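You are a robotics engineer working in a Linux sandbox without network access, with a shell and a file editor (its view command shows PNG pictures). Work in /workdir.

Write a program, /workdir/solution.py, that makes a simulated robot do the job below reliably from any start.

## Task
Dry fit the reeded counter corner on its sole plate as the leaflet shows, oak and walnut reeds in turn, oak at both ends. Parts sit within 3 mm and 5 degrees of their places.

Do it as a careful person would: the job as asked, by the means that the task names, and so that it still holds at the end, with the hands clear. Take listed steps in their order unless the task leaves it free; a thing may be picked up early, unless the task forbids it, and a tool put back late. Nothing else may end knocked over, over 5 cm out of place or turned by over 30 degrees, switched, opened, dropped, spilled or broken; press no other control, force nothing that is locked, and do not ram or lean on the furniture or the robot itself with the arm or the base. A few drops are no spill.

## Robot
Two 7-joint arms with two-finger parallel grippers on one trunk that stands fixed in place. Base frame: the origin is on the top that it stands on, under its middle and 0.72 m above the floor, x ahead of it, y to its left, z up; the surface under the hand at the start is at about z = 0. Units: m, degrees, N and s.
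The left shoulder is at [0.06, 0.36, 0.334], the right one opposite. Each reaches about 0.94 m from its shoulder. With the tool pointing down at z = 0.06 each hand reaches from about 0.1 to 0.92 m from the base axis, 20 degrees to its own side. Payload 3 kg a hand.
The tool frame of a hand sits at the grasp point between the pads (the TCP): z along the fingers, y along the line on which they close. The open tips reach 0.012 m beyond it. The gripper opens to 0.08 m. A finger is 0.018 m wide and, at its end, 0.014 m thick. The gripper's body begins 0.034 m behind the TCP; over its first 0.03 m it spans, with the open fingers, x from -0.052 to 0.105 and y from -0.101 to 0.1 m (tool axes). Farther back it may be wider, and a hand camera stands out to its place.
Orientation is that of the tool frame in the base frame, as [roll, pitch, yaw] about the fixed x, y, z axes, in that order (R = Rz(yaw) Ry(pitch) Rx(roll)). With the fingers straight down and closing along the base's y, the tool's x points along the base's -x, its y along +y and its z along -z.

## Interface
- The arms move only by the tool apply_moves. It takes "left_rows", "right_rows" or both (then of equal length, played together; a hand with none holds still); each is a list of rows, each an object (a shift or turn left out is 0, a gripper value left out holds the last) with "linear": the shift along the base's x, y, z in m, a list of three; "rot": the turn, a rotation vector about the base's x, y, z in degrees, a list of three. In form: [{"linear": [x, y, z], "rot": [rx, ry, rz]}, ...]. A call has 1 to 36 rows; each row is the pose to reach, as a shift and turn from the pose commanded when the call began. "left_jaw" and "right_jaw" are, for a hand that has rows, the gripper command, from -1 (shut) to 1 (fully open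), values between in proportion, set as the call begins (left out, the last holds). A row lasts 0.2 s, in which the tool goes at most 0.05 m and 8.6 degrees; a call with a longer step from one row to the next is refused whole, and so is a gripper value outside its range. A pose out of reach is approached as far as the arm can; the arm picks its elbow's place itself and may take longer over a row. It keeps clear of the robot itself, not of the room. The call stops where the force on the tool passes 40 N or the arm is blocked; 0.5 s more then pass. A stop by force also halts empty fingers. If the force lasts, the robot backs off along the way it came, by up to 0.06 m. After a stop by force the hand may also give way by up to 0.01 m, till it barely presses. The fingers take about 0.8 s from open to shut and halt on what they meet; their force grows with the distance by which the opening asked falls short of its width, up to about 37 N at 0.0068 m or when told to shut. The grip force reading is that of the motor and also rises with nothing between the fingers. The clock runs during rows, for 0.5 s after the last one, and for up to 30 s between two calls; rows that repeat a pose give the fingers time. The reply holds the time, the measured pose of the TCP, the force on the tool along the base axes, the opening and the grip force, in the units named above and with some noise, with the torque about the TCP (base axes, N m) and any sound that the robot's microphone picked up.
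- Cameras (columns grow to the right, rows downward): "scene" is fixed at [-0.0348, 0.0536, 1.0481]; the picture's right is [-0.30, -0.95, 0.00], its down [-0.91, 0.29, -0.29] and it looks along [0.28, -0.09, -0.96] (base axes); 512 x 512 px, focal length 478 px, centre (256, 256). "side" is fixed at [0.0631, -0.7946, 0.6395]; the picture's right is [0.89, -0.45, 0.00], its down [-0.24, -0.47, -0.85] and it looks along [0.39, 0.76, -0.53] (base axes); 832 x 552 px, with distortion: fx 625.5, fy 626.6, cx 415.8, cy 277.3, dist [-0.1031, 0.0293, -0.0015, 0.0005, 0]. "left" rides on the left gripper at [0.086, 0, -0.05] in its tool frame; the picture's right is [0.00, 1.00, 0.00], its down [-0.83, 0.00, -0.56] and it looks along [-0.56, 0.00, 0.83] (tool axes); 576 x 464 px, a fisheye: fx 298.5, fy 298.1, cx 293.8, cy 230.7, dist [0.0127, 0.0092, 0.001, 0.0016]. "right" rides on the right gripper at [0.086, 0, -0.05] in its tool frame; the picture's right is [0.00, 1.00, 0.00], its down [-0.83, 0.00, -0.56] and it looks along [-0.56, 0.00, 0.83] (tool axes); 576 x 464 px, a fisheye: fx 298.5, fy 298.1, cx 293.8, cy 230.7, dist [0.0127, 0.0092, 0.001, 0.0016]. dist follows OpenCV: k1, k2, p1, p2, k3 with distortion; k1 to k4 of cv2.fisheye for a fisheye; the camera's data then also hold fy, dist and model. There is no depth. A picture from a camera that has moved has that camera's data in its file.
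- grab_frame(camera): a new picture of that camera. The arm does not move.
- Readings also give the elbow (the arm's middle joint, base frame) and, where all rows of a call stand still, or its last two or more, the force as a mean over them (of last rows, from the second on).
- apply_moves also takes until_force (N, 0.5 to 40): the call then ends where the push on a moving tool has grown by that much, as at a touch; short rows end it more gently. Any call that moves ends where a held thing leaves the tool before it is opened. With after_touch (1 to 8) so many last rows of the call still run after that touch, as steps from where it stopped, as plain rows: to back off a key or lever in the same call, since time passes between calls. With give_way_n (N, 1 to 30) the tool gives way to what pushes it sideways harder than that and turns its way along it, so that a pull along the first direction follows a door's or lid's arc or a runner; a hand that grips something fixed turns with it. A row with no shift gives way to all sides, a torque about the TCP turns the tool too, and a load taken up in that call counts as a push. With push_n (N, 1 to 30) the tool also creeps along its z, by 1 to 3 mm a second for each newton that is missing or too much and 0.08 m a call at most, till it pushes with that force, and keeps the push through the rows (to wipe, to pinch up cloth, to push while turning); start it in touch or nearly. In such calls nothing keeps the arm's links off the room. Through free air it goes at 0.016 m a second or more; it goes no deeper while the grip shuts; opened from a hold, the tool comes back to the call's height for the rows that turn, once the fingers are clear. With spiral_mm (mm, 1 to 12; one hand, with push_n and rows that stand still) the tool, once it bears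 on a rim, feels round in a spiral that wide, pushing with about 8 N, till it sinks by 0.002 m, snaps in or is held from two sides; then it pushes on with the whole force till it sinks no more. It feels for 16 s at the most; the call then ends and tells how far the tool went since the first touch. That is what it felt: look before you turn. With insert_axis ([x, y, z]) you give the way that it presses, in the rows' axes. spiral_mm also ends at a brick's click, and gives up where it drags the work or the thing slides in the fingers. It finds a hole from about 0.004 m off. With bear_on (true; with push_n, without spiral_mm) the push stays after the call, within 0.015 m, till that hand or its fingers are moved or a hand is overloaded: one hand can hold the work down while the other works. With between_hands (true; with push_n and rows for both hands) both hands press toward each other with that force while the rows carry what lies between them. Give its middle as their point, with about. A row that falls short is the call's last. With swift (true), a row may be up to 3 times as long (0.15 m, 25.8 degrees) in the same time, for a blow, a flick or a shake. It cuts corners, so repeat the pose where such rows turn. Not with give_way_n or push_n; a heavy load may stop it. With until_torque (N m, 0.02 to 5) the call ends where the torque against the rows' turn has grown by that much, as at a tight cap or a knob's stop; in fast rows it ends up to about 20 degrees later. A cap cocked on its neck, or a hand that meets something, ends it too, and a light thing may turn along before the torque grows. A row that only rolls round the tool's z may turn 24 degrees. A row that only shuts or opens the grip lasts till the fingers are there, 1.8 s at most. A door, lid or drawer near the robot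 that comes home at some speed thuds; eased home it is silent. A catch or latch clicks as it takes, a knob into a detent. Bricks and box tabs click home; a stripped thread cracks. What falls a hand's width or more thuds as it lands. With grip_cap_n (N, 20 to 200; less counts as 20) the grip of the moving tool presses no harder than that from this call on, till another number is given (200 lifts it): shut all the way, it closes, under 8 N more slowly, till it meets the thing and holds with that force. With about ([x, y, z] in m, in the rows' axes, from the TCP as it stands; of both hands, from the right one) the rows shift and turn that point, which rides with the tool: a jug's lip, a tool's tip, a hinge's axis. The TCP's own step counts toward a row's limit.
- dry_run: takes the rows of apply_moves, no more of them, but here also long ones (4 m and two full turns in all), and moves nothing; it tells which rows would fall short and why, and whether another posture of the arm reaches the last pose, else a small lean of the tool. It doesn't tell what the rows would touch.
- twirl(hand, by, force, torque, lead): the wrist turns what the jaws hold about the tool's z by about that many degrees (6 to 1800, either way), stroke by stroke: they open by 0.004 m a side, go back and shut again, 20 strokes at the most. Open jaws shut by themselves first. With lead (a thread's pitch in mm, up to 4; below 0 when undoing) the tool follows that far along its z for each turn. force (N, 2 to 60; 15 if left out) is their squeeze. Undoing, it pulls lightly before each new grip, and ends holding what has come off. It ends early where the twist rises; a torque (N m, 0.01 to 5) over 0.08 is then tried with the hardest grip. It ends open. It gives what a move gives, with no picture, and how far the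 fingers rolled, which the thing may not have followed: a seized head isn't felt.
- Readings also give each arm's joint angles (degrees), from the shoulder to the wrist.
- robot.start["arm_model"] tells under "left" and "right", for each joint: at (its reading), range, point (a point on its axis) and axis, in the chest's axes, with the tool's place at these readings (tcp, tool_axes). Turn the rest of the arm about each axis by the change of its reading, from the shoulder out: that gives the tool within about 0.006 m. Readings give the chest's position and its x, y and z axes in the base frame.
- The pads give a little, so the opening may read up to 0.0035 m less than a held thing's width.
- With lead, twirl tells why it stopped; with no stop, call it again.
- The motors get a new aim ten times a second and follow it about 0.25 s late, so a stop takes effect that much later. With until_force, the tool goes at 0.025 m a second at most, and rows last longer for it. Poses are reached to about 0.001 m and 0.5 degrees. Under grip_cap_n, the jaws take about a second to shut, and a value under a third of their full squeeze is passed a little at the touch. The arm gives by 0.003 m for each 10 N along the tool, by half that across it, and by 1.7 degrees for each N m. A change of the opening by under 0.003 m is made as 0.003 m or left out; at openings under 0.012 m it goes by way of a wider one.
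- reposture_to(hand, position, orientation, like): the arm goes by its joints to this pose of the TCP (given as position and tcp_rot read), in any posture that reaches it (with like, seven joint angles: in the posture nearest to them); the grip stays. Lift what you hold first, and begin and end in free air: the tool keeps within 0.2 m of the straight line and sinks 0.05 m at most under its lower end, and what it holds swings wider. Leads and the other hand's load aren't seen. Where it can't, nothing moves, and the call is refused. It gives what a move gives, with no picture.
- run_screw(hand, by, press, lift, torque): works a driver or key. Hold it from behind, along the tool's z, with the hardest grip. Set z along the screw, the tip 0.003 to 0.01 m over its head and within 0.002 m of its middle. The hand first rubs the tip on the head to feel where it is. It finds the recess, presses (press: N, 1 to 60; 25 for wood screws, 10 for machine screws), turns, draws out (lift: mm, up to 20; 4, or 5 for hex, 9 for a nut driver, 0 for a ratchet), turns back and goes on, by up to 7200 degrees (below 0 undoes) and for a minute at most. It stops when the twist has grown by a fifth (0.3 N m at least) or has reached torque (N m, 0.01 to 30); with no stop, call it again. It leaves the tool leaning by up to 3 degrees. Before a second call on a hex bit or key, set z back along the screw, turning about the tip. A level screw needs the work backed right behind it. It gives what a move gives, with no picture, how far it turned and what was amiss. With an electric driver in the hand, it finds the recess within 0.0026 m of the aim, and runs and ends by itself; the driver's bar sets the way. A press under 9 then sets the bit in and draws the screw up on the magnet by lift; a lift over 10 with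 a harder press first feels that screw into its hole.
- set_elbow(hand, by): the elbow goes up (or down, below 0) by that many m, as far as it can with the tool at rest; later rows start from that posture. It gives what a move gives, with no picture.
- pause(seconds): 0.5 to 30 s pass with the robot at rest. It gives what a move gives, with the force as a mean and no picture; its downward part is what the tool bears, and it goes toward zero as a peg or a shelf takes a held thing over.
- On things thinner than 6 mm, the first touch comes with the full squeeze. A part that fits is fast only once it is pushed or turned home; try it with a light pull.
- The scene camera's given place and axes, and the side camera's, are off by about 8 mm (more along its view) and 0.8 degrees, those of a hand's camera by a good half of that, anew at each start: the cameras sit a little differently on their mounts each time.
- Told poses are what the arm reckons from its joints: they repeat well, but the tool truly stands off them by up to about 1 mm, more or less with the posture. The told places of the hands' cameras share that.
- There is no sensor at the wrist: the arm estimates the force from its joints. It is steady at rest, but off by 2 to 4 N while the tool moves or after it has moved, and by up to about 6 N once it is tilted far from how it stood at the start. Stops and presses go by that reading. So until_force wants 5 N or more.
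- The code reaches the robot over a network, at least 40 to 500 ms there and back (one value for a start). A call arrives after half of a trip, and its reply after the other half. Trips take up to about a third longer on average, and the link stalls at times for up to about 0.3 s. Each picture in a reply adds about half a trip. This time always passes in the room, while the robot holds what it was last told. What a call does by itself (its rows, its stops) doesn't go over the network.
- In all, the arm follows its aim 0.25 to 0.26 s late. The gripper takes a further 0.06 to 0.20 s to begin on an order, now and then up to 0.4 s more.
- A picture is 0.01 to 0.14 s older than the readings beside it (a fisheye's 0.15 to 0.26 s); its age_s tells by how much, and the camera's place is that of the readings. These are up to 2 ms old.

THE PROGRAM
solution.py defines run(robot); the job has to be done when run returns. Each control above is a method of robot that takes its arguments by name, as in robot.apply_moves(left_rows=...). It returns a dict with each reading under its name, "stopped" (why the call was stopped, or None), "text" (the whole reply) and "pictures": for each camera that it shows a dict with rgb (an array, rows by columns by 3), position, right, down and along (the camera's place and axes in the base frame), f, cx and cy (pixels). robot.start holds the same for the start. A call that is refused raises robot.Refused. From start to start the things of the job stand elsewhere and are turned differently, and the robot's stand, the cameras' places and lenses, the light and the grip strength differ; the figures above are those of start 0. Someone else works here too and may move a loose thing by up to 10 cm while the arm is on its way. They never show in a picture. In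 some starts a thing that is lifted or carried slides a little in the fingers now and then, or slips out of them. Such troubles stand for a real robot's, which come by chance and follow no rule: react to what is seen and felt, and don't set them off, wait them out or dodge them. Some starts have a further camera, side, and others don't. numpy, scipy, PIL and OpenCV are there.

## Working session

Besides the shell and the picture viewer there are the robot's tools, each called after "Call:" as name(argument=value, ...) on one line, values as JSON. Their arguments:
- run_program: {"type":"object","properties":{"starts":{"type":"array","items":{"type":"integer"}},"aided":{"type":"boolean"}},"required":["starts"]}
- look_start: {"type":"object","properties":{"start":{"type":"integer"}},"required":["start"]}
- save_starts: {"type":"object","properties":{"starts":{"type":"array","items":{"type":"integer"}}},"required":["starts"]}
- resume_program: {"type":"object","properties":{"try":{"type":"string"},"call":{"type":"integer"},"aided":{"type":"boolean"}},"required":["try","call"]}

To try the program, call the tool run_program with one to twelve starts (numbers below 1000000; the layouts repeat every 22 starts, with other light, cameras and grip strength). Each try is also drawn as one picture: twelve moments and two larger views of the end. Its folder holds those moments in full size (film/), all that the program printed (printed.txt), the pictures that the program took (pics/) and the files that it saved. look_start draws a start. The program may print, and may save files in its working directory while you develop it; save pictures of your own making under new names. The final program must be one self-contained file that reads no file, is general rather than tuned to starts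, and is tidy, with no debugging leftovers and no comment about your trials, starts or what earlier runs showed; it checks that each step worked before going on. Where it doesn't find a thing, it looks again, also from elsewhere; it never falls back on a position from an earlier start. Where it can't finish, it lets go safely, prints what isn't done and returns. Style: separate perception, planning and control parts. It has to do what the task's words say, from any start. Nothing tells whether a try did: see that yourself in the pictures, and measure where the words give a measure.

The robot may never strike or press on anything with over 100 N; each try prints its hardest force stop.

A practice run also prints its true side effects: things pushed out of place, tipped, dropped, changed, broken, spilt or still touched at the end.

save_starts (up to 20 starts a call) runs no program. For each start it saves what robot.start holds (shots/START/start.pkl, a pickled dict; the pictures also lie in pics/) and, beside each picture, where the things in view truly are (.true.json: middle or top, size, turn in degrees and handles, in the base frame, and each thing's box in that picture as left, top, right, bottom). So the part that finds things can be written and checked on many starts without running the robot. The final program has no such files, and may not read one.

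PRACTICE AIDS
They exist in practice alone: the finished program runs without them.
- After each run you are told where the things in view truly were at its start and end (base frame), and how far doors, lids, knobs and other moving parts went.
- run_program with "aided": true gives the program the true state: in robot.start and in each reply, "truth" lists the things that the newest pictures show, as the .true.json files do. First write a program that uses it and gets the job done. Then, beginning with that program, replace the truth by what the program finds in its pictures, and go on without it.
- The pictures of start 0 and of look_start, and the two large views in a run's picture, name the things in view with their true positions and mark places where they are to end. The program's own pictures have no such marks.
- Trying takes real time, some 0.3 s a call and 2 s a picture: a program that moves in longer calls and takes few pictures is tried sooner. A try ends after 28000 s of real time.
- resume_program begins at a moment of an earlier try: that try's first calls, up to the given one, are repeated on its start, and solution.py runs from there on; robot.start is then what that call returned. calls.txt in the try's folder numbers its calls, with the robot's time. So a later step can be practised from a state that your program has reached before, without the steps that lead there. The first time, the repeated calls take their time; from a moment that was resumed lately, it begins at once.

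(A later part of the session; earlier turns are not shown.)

```bash
cd /workdir; ls; wc -l src/*
```

```text
build.sh
cam.py
col.pkl
col.py
cs.py
data.py
dev.sh
e.py
ed.py
exp1.py
exp_cling.py
hook_collect.py
hook_dev.py
kin.py
meas.py
mkpre.py
mon.txt
o1.txt
o2.txt
par.sh
pics
plan.py
plane.py
pre
probe_lib.py
prof
pv.py
runs
shots
sol.py
solution.py
solution_dev_bak.py
solution_v1.py
src
st.py
start0
t1.py
t10.py
t11.py
t12.py
t13.out
t13.py
t14.py
t15.py
t16.py
t17.py
t18.py
t19.py
t2.py
t20.py
t21.py
t22.py
t23.py
t24.py
t25.py
t26.py
t27.py
t28.py
t28b.py
t29.py
t3.py
t30.py
t31.py
t32.py
t33.py
t34.py
t35.py
t36.py
t37.py
t38.py
t39.py
t4.py
t40.py
t41.py
t42.py
t43.py
t44.py
t45.py
t46.py
t47.py
t48.py
t49.py
t5.py
t6.py
t7.py
t8.py
t9.py
tr.py
v
   229 src/00_geometry.py
   420 src/10_models.py
   276 src/20_perception.py
   322 src/30_search.py
    86 src/35_room.py
   165 src/40_motion.py
   500 src/50_transfer.py
   522 src/60_control.py
   113 src/70_job.py
  2633 total
```

```bash
cd /workdir; cat src/50_transfer.py
```

```text
# =============================================================================
# Planning: grips and goals
# =============================================================================

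# How far from its end a bar is held, in millimetres, each with its cost.
UPRIGHT_DEPTHS = {STUD: ((22, 0), (14, 0.8), (2, 3)), DOWEL: ((6, 0), (0, 1), (-5, 3)),
                  **dict.fromkeys(REEDS, ((12, 0), (2, 1.5)))}
LYING_DEPTHS = {STUD: ((28, 0), (40, 0.7), (51, 1.5), (5, 4), (70, 4)), DOWEL: ((5, 0), (9, 1), (14, 2)),
                **dict.fromkeys(REEDS, ((12, 0), (25, 0.7), (40, 1.5), (55, 2.5), (80, 4)))}
# How many degrees from its middle an arc may be held before its weight turns it in the jaws.
OFF_CENTRE = {RIB: 35, CAP: 25}
# Ways to come down with open jaws, the roomiest first: the gap to the thing, the berth to others, the cost.
APPROACHES = ((10 * MM, 6 * MM, 0.0), (6 * MM, 4 * MM, 0.6), (4 * MM, 2 * MM, 1.8), (2.5 * MM, 0.7 * MM, 4.5))
# Limits to the cost of a move.
EASY, AWKWARD, LAST_RESORT = 4.5, 7.0, 15.0
PAD_HALF_WIDTH = 9 * MM
PUSH_GAP = 5 * MM


@dataclass
class Grip:
    """Where the tool takes a thing. `load` is the thing in the tool's frame, its z toward the end that is to be up.

    A `rough` grip is only good for moving the thing to where there is more room.
    """
    tool: np.ndarray
    load: Thing
    width: float
    opening: float = 0.0
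    cost: float = 0.0
    rough: bool = False


def pad_reach(degrees):
    """How far the pads stand out from the TCP along a direction that is so many degrees off the fingers'."""
    return FINGER_TIP * abs(np.cos(np.radians(degrees))) + PAD_HALF_WIDTH * abs(np.sin(np.radians(degrees)))


def arc_grips(thing, dragging=False):
    most = 40 if dragging else OFF_CENTRE[thing.shape]
    for angle, spin, lean in itertools.product(range(-most, most + 1, 5), (0, 180), (0, 15, -15, 30, -30)):
        spot = on_arc((ARC_INNER + ARC_OUTER) / 2, angle, 3.5 * MM + pad_reach(lean))
        tool = spot @ turn("z", spin) @ turn("y", lean) @ TOOL_DOWN
        yield Grip(thing.pose @ tool, thing.at(inverse(tool)), ARC_OUTER - ARC_INNER,
                   cost=(angle / (40 if dragging else 14)) ** 2 + abs(lean) / 8 + 2.0 * (tool[2, 0] < -0.1))


def bar_holds(thing, breadth):
    """Offset, depth, lean and cost of the holds on a bar that is so broad across the jaws."""
    if thing.lying:
        for (depth, cost), lean in itertools.product(LYING_DEPTHS[thing.shape], range(-90, 91, 15)):
            offset = np.sign(lean) * max(0.0, pad_reach(90 - lean) + 2.2 * MM - breadth / 2)
            yield offset, depth * MM, lean, cost + abs(lean) / 45
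    else:
        small = thing.shape is DOWEL
        offsets, leans = (0, 3, -3, 5, -5) if small else (0,), list(range(-45, 46, 15)) + [55, -55] * small
        for (depth, cost), lean, offset in itertools.product(UPRIGHT_DEPTHS[thing.shape], leans, offsets):
            yield (offset + small * lean / 10) * MM, depth * MM, lean, cost + abs(lean) / 8 + offset ** 2 / 7


def bar_grips(thing):
    shape = thing.shape
    for frame in (thing.pose, thing.pose @ turn("x", 180)):
        level = np.degrees(np.arctan2(frame[2, 1], frame[2, 0]))
        spins = (0, 90, 180, 270) if not shape.round else (level, level + 180) if thing.lying else range(0, 360, 15)
        for spin in spins if frame[2, 2] > -0.7 else ():
            sideways = not shape.round and spin % 180 > 0
            breadth, width = shape.size[1::-1] if sideways else shape.size[:2]
            for offset, depth, lean, cost in bar_holds(thing, breadth):
                hold = shift(offset, 0, shape.size[2] / 2 - depth) @ turn("y", lean) @ TOOL_DOWN
                tool = frame @ turn("z", spin) @ hold
                by_tenon = sideways and depth < 8 * MM
                if by_tenon and depth + pad_reach(lean) > TENON_LENGTH - 1.5 * MM:
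                    continue
                if tool[2, 2] < -0.55 and abs(tool[2, 1]) < 0.6:
                    yield Grip(tool, thing.at(inverse(hold) @ turn("z", 90 * sideways)),
                               TENON_WIDTH if by_tenon else width, cost=cost + 1.5 * (sideways and not thing.lying))


def pinches(thing):
    """Rough grips on a lying dowel, endwise or aslant."""
    flat = pose(thing.middle) @ turn("z", heading(thing.pose, 2))
    for spin, lean in itertools.product(range(0, 360, 15), (0, 15, -15, 25, -25, 45, -45)):
        along, across = np.abs([np.sin(np.radians(spin)), np.cos(np.radians(spin))])
        for offset in () if along < 0.1 else (0,) if across > 0.3 else (0, 3, -3, 6, -6):
            tool = (flat @ turn("z", spin) @ shift(offset * MM, 0, pad_reach(lean) + 2.2 * MM - DOWEL_WIDTH / 2)
                    @ turn("y", lean) @ TOOL_DOWN)
            tool = pose(-FINGER_TIP / 2 * tool[:3, 2] * (1, 1, 0)) @ tool
            yield Grip(tool, thing.at(inverse(tool) @ flat @ turn("y", 90)),
                       along * DOWEL_LENGTH + across * DOWEL_WIDTH,
                       cost=4 + 2 * across + abs(lean) / 15 + offset ** 2 / 18, rough=True)


def shoulder_grips(thing):
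    """Rough grips on a lying stud, lengthwise between its shoulders: beside the tenons or above them."""
    clear, flat = TENON_WIDTH / 2 + 2 * MM, abs(thing.pose[2, 1]) > 0.7
    for spin, side, lean in itertools.product((90, -90), (1, -1), (0, 15, 28)):
        aside = clear + pad_reach(90 - lean) if flat else FINGER_TIP * np.sin(np.radians(lean))
        above = pad_reach(lean) + (2.2 * MM - thing.shape.size[1] / 2 if flat else clear)
        tool = (pose(thing.middle) @ turn("z", heading(thing.pose, 2) + spin) @ shift(side * aside, 0, above)
                @ turn("y", side * lean) @ TOOL_DOWN)
        yield Grip(tool, thing.at(inverse(tool) @ thing.pose), STUD_LENGTH - 2 * TENON_LENGTH,
                   cost=4 + lean / 15, rough=True)


def all_grips(thing):
    if thing.shape in ARCS:
        return list(arc_grips(thing))
    rough = {DOWEL: pinches, STUD: shoulder_grips}.get(thing.shape)
    return list(bar_grips(thing)) + list(rough(thing) if rough and lean_of(thing.pose) > 80 else ())


def shortfall(tool, load, width, opening, berth, obstacles):
    """How far above a tool pose the hand has to stop, with its jaws on the load as well as open."""
    own = load.boxes.placed(tool)
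    return 0.8 * MM + max(PALM.placed(tool).landing(obstacles + own, berth + 3 * MM) + 3 * MM,
                          (fingers(width) + fingers(opening)).placed(tool).landing(obstacles, berth),
                          fingers(opening).placed(tool).landing(own.grown(-0.5 * MM), 0.0))


def hand_with(load):
    return PALM + fingers(JAW_OPEN) + load.boxes


def rise_for(tool, load):
    """How far the tool has to go up for the hand and its load to clear what stands on the bench."""
    return max(30 * MM, TRAVEL_HEIGHT - hand_with(load).placed(tool).lowest().min())


def is_covered(room, thing):
    """Whether something is in the way of lifting a thing straight up."""
    bored = ARCS + (RACK,) if thing.shape in BARS and lean_of(thing.pose) < 30 else ()
    above = [other for other in room.others(thing) if other.shape not in bored and not other.slot]
    return thing.boxes.grown(-3 * MM).landing(boxes_of(above), 0.0) > 4 * MM


def clear_grips(room, thing, limit, choice=all_grips):
    """The grips on a thing that the hand has room for and that cost less than a limit, the best first."""
    obstacles = room.without(thing).obstacles()
    grips = [] if is_covered(room, thing) else list(choice(thing))
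    queue = sorted((grip.cost, k, 0) for k, grip in enumerate(grips))
    while queue and queue[0][0] < limit:
        cost, k, level = heapq.heappop(queue)
        grip, (gap, berth, _) = grips[k], APPROACHES[level]
        opening = min(JAW_OPEN, grip.width + 2 * gap)
        if shortfall(grip.tool, grip.load, grip.width, opening, berth, obstacles) <= 0:
            yield replace(grip, opening=opening, cost=cost)
        elif level + 1 < len(APPROACHES):
            heapq.heappush(queue, (grip.cost + APPROACHES[level + 1][2], k, level + 1))


def slot_goals(room, load):
    """For each open slot of a load that nothing loose lies over, the part in it in each of its equal turns."""
    shape, clutter = load.shape, boxes_of(room.loose())
    turns = (0,) if shape in ARCS else range(0, 360, 30 if shape.round else 180)
    for slot in room.next_slots():
        part = room.seated(slot)
        if slot.shape is shape and part.boxes.landing(clutter, 2 * MM) <= 0:
            yield [Thing(shape, part.pose @ turn("z", a), slot) for a in turns]


def bench_goals(room, load, lying=False, avoid=Boxes()):
    """For each of the roomiest spots of the bench, the load set down there in many turns.
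    An arc may also be laid on an empty rack."""
    shape, (_, far, right, left) = load.shape, room.bench(0.16)
    obstacles = room.obstacles() + boxes_of(room.seated(slot) for slot in SLOTS) + avoid
    spots = lattice(np.arange(0.2, far, 0.02), np.arange(right, left, 0.02), [0.02])
    low, high = (obstacles.distances(spots + z * UP).min(1) for z in (0.0, 0.04))
    ranges = length(spots[:, None, :2] - SHOULDERS)
    merit = (np.minimum(low, 0.12 if shape in ARCS else 0.07) + np.minimum(high, 0.12)
             - 0.7 * np.abs(ranges - ranges.clip(0.3, 0.8)).sum(1) - 0.06 * length(spots - room.plate.middle))
    attitudes = [shift(-STUD_RADIUS) if shape in ARCS else EYE]
    if lying:
        attitudes = [turn("y", side) @ turn("z", roll)
                     for side in (90, -90) for roll in ((0,) if shape.round else (0, 90))]
    chosen = []
    for spot in spots[np.argsort(-merit)[:300]]:
        if len(chosen) < 8 and all(length(spot - other) > 0.05 for other in chosen):
            chosen.append(spot)
            goals = [Thing(shape, pose(spot) @ turn("z", a) @ b) for a in range(0, 360, 30) for b in attitudes]
            goals = [goal.at(raised(goal.pose, -goal.boxes.lowest().min())) for goal in goals]
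            yield [goal for goal in goals if goal.boxes.landing(obstacles, 22 * MM) < 1 * MM]
    for rack in room.of(RACK) if shape in ARCS else ():
        goals = [Thing(shape, rack.pose @ turn("z", a) @ shift(-STUD_RADIUS, 0, RACK_HEIGHT)) for a in (90, -90)]
        yield [goal for goal in goals if goal.boxes.landing(obstacles, 15 * MM) < 1 * MM]


def nudged(room, part, along, out):
    """A seated part's pose, moved along the sole plate's arc and out from its centre."""
    centre = room.plate.pose
    outward = unit((part.middle - centre[:3, 3]) * (1, 1, 0))
    return pose(out * outward) @ centre @ turn("z", np.degrees(along / STUD_RADIUS)) @ inverse(centre) @ part.pose


def sidestep(room, load, tool, width):
    """The nearest tool pose, on the same level, from which a load can rise past the robot's trunk."""
    obstacles, middle = room.obstacles(), pose(tool[:3, 3])
    options = sorted(itertools.product(np.arange(0, 0.08, 0.008), range(0, 360, 20), (0, 8, -8, 16, -16)),
                     key=lambda option: option[0] + abs(option[2]) / 500)
    for distance, bearing, angle in options:
        end = middle @ turn("z", bearing) @ shift(distance) @ turn("z", angle - bearing) @ inverse(middle) @ tool
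        if load.boxes.placed(end).landing(TRUNK, 1 * MM) < 5 * MM:
            way = [between(tool, end, share) for share in (0.25, 0.5, 0.75, 1.0)]
            if not distance + abs(angle) or (load.boxes + PALM + fingers(width)).placed(way).gap(obstacles) > -1 * MM:
                return end
    return tool


@dataclass
class Push:
    """The fingertips, set down as one of the grips, go along `way`; the thing is expected to move by `slide`.

    A thing that is `held` is dragged between the jaws.
    """
    grips: list
    way: np.ndarray
    slide: np.ndarray
    held: bool = False

    def track(self, tool):
        """The tool poses along the push."""
        shares = np.linspace(0, 1, 2 + int(length(self.way) / 0.015))
        return np.array([pose(share * self.way) @ tool for share in shares])


def push_faces(thing):
    """Frames at the spots where a thing can be pushed, with x pointing into it; each with the spread of the
    fingertips and the degrees by which the push may stray from that direction."""
    if thing.shape in ARCS:
        ground, strays = pose(thing.pose[:3, 3] * (1, 1, 0)) @ turn("z", heading(thing.pose)), (0, 20, -20)
        walls = [ground @ shift(ARC_INNER), ground @ shift(ARC_OUTER) @ turn("z", 180)]
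        ends = [ground @ on_arc((ARC_INNER + ARC_OUTER) / 2, side * ARC_HALF_ANGLE) @ turn("z", 90 + 90 * side)
                for side in (1, -1)]
        return [(wall, 60 * MM, strays) for wall in walls] + [(end, 0.0, strays) for end in ends]
    ground = pose(thing.middle * (1, 1, 0)) @ turn("z", heading(thing.pose, 2))
    faces = [(ground @ turn("z", a) @ shift(-thing.shape.size[2] / 2), 0.0, (0, 12, -12, 20, -20, 30, -30))
             for a in (0, 180)]
    faces += [(ground @ turn("z", a), 0.0 if thing.shape is DOWEL else 45 * MM, (0,)) for a in (90, -90)]
    if thing.shape in REEDS:
        faces += [(ground @ shift(end) @ turn("z", a), 0.0, (0,)) for end in (45 * MM, -45 * MM) for a in (90, -90)]
    return faces


def trailed(thing, spot, way):
    """How a thing slides on the bench when one spot of it is moved along a way and friction holds back the rest."""
    spread = 0.075 if thing.shape in ARCS else 0.28 * thing.shape.size[2]
    lever, angle = (spot - thing.middle) * (1, 1, 0), 0.0
    for _ in range(8):
        angle += np.degrees(cross(carry(turn("z", angle), lever), way / 8)[2] / (dot(lever, lever) + spread ** 2))
    return pose(spot + way) @ turn("z", angle) @ pose(-spot)


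def is_free(tools, opening, obstacles):
    """Whether the empty hand has room to come down to each of the tool poses."""
    return (PALM.placed(tools).landing(obstacles, 5 * MM) < -4 * MM
            and fingers(opening).placed(tools).landing(obstacles, 2 * MM) < -2 * MM)


def pushers(thing, face, spread, obstacles):
    """Grips that put the fingertips just above the bench, a little behind a thing that is to be pushed."""
    downward = raised(turn("y", 90) @ inverse(face), 1.0)
    target, spins = thing.boxes.placed(downward), (0, 180) if spread else (0, 180, 90, 270)
    for aside, lean, spin in itertools.product((0, 5, -5), (0, 15, -15, 28, -28, 50, -50), spins):
        tool = turn("z", spin) @ turn("y", lean) @ TOOL_DOWN
        tool = face @ pose(-FINGER_TIP * tool[:3, 2] * (1, 1, 0) + (0, aside * MM, pad_reach(lean) + 2.5 * MM)) @ tool
        touch = fingers(spread).placed(downward @ tool).landing(target, 0.0)
        start = pose(-(touch + PUSH_GAP) * face[:3, 0]) @ tool
        if PALM.placed(downward @ tool).landing(target, 3 * MM) < touch - 5 * MM and is_free(start, spread, obstacles):
            yield Grip(start, thing.at(inverse(start) @ thing.pose), spread, spread)


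def slides(room, thing, direction, motion):
    """The ways along a direction that a thing has room for, each with its motion."""
    obstacles, (near, far, right, left) = room.without(thing).obstacles(), room.bench(0.1)
    for distance in np.arange(0.02, 0.3, 0.015):
        slide = motion(distance * direction)
        if abs(heading(slide)) > 28 or thing.boxes.grown(-3 * MM).placed(slide).gap(obstacles) < 0:
            return
        x, y, _ = carry(slide, thing.middle)
        if near < x < far and right < y < left:
            yield distance * direction, slide


def pushes(room, thing):
    """The pushes that a thing has room for, the shortest first."""
    obstacles, found = room.without(thing).obstacles(), []
    for face, spread, strays in push_faces(thing):
        grips = list(pushers(thing, face, spread, obstacles))
        for stray in strays if grips else ():
            motion = pose if thing.shape.round and not stray else partial(trailed, thing, face[:3, 3])
            found += [Push(grips, way + PUSH_GAP * unit(way), slide)
                      for way, slide in slides(room, thing, (face @ turn("z", stray))[:3, 0], motion)]
    return sorted(found, key=lambda push: length(push.way))


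def drags(room, thing):
    """The ways in which an arc can be dragged along the bench, the shortest first."""
    grips = list(itertools.islice(clear_grips(room, thing, AWKWARD, partial(arc_grips, dragging=True)), 24))
    found = [Push(grips, way, slide, held=True) for bearing in range(0, 360 if grips else 0, 10)
             for way, slide in slides(room, thing, turn("z", bearing)[:3, 0], pose)]
    return sorted(found, key=lambda push: length(push.way))


# =============================================================================
# Planning: the next move
# =============================================================================

@dataclass
class Placing:
    """How a load is set down. `goal` is the thing as it is to end up."""
    goal: Thing
    opening: float
    reach: Reach
    cost: float


@dataclass
class Move:
    """A thing is taken and carried to its placing, or else pushed along the bench."""
    thing: Thing
    grip: Grip
    hand: str
    reach: Reach
    placing: Placing = None
    push: Push = None


class Planner:
    """Chooses which part to move next, by which hand and grip, and where to."""

    def __init__(self, room, space_for):
        self.room, self.space_for = room, space_for
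        self.hands = HANDS
        self.within_reach = set()

    def _placing(self, space, room, load, width, goal_sets, limit):
        """The best way to set a load down, within the first set of goals that offers an easy one."""
        best = None
        for goals in goal_sets(room, load):
            options = []
            for goal in goals:
                tool, drop = goal.pose @ inverse(load.pose), goal.slot.drop if goal.slot else 0.0
                for gap, berth, cost in APPROACHES[1:3] if tool[2, 2] < 0.1 else ():
                    opening = min(JAW_OPEN, width + 2 * gap)
                    short = max(0.0, shortfall(tool, load, width, opening, berth, space.obstacles))
                    if short <= drop:
                        options.append((cost - 0.6 + short / (drop + MM), raised(tool, short), goal, opening))
                        break
            for cost, tool, goal, opening in sorted(options, key=lambda option: option[0]):
                if best and best.cost < cost + 0.1:
                    break
                reach = space.descent(tool, rise_for(tool, load), limit)
                if reach and (not best or cost + reach.cost < best.cost):
                    best = Placing(goal, opening, reach, cost + reach.cost)
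            if best and best.cost < 1.5:
                break
        return best

    def _transfer(self, room, thing, goal_sets, limit):
        """The best move that carries a thing to one of the goals for less than a limit."""
        rest = room.without(thing)
        spaces = {hand: self.space_for(hand, rest.obstacles()) for hand in self.hands}
        best, placings = None, {}
        for grip in clear_grips(room, thing, limit):
            if grip.rough and goal_sets is slot_goals:
                continue
            for rank, (hand, space) in enumerate(spaces.items()):
                key, cost = (hand, grip.load.pose.round(4).tobytes()), grip.cost + 0.3 * rank
                if placings.get(key, True) is None or cost + (placings[key].cost if key in placings else 0) >= limit:
                    continue
                reach = space.descent(grip.tool, rise_for(grip.tool, grip.load), limit)
                if reach and key not in placings:
                    placings[key] = self._placing(space, rest, grip.load, grip.width, goal_sets, limit)
                if reach and placings[key] and cost + reach.cost + placings[key].cost < limit:
                    best = Move(thing, grip, hand, reach, placings[key])
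                    limit = cost + reach.cost + placings[key].cost - 0.2
            if grip.cost >= limit:
                break
        return best

    def _to_bench(self, thing, limit, avoid=Boxes(), ignored=()):
        """A move that sets a thing down somewhere else, upright if that can be done."""
        def elsewhere(lying, room, load):
            for goals in bench_goals(room, load, lying, avoid):
                yield [goal for goal in goals if mismatch(goal, thing) > 30 * MM]

        return first(self._transfer(self.room.without(*ignored), thing, partial(elsewhere, lying), limit)
                     for lying in sorted({False, thing.lying}))

    def _pushing(self, room, thing, push, limit):
        """The move that makes a push, if a hand has room for it."""
        obstacles = room.without(thing).obstacles()
        for grip in push.grips:
            tools = push.track(grip.tool)
            for hand in self.hands if is_free(tools, grip.opening, obstacles) else ():
                space = self.space_for(hand, obstacles)
                reach, end = (space.descent(tool, rise_for(tool, grip.load), limit) for tool in tools[[0, -1]])
                if reach and end and np.abs(reach.joints - end.joints).max() < 1.5:
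                    return Move(thing, grip, hand, reach, push=push)
        return None

    def _freeing(self, room, thing, berth, around, limit, choice=pushes):
        """A move that pushes a thing to where a plain grip keeps a berth from the boxes around."""
        spaces = [self.space_for(hand, around) for hand in self.hands]
        plain = sorted(all_grips(thing), key=lambda grip: grip.cost + lean_of(grip.tool) / 20)[:16]

        def frees(push, grip):
            tool, opening = push.slide @ grip.tool, min(JAW_OPEN, grip.width + 2 * berth)
            return (PALM.placed(tool).landing(around, berth) < 0
                    and shortfall(tool, grip.load, grip.width, opening, berth, around) <= 0
                    and any(space.descent(tool, 0.15, 3.0) for space in spaces))

        return first(self._pushing(room, thing, push, limit) for push in choice(room, thing)
                     if any(frees(push, grip) for grip in plain))

    def _push_moves(self, thing, limit):
        """Pushes, or None for each that can't be made, that bring a thing to where it can be taken: with ample
        room, with just enough, after a second push, or once the other loose things are gone."""
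        room = self.room
        obstacles = room.without(thing).obstacles()
        for choice, berth in itertools.product([drags] * (thing.shape in ARCS) + [pushes], (14 * MM, 6 * MM)):
            yield self._freeing(room, thing, berth, obstacles, limit, choice)
        for push in pushes(room, thing):
            moved = thing.at(push.slide @ thing.pose)
            if self._freeing(Room(room.others(thing) + [moved], True), moved, 10 * MM, obstacles, limit):
                yield self._pushing(room, thing, push, limit)
        yield self._freeing(room, thing, 8 * MM, room.without(*room.loose()).obstacles(), limit)

    def _push(self, thing, limit):
        """A move that pushes a thing, if it lies flat on the bench, toward where it can be taken."""
        flat = lean_of(thing.pose) > 80 if thing.shape in BARS else lean_of(thing.pose) < 5
        if flat and not is_covered(self.room, thing) and thing.boxes.lowest().min() < 5 * MM:
            return first(self._push_moves(thing, limit))
        return None

    def _unblock(self, thing, limit):
        """A move that takes another loose thing out of a thing's way."""
        others = [other for other in self.room.loose() if other is not thing]
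        move = (self._transfer(self.room.without(*others), thing, slot_goals, limit)
                or self._to_bench(thing, limit, ignored=others))
        if not move:
            return None
        load, goal = move.grip.load, move.placing.goal
        swept = hand_with(load).placed([move.grip.tool] + [goal.pose @ inverse(load.pose)] * bool(goal.slot))
        blockers = [other for other in others if swept.landing(other.boxes, 6 * MM) > 2 * MM]
        return first(self._to_bench(other, limit, swept) or self._push(other, limit) for other in blockers)

    def _make_room(self, thing):
        """A move that takes one of the loose things that lie near a thing well away from it."""
        yard = Boxes.around(thing.middle[None], np.array([0.15]))
        near = [other for other in self.room.loose() if other is not thing and yard.gap(other.boxes) < -30 * MM]
        return first(self._to_bench(other, AWKWARD, yard) for other in near)

    def _will_be_shut_in(self, thing):
        """Whether the growing corner will leave too little room to take a thing that lies close to it."""
        gap = thing.boxes.gap(self.room.plate.boxes, 0.15)
        if gap >= 0.15 or thing in self.within_reach:
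            return False
        later = self.room.when_due(thing.shape)
        spaces = [self.space_for(hand, later.without(thing).obstacles()) for hand in self.hands]
        if gap > 8 * MM and any(space.descent(grip.tool, rise_for(grip.tool, grip.load), 3.0)
                                for grip in clear_grips(later, thing, 2.5) for space in spaces):
            self.within_reach.add(thing)
        return thing not in self.within_reach

    def _remedy(self, thing, limit, detours):
        """A move that makes a thing easier to take; each detour in a row tries another kind first."""
        remedies = [self._to_bench, self._unblock] + [self._push] * (limit >= LAST_RESORT)
        return first(remedy(thing, limit) for remedy in (remedies[::-1] if detours % 3 == 2 else remedies))

    def _moves(self, detours):
        """Moves, or None for each that can't be made, in the order of their merit."""
        room = self.room
        loose = sorted(room.loose(), key=lambda thing: thing.boxes.gap(room.plate.boxes, 0.6) - thing.lying)
        due = [thing for thing in loose if thing.shape is room.next_slots()[0].shape]
        urgent = list(filter(self._will_be_shut_in, loose)) if detours < 8 else []
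        for things in [[thing] for thing in urgent if thing not in due] + [[t for t in urgent if t in due], due]:
            for limit in (EASY + detours / 2, AWKWARD + detours / 2, LAST_RESORT):
                for thing in filter(due.__contains__, things):
                    yield self._transfer(room, thing, slot_goals, limit)
                for thing in things:
                    yield self._remedy(thing, limit, detours)
        yield from map(self._make_room, due)

    def next_move(self, busy, detours):
        """The next move, or None. `busy` is the hand at work; after detours, more awkward moves will do."""
        self.hands = sorted(HANDS, key=lambda hand: hand != busy)
        move = first(self._moves(detours))
        if move and move.placing:
            self.within_reach.add(move.placing.goal)
        return move

    def placing(self, hand, load, width, to_slot):
        """How to set down what a hand holds, as it holds it: in its slot if that is asked for, else on the bench."""
        space = self.space_for(hand, self.room.obstacles())
        choices = [slot_goals] * to_slot + [bench_goals] + [partial(bench_goals, lying=True)] * (load.shape in BARS)
        return first(self._placing(space, self.room, load, width, goal_sets, limit)
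                     for goal_sets in choices for limit in (EASY, LAST_RESORT))
```

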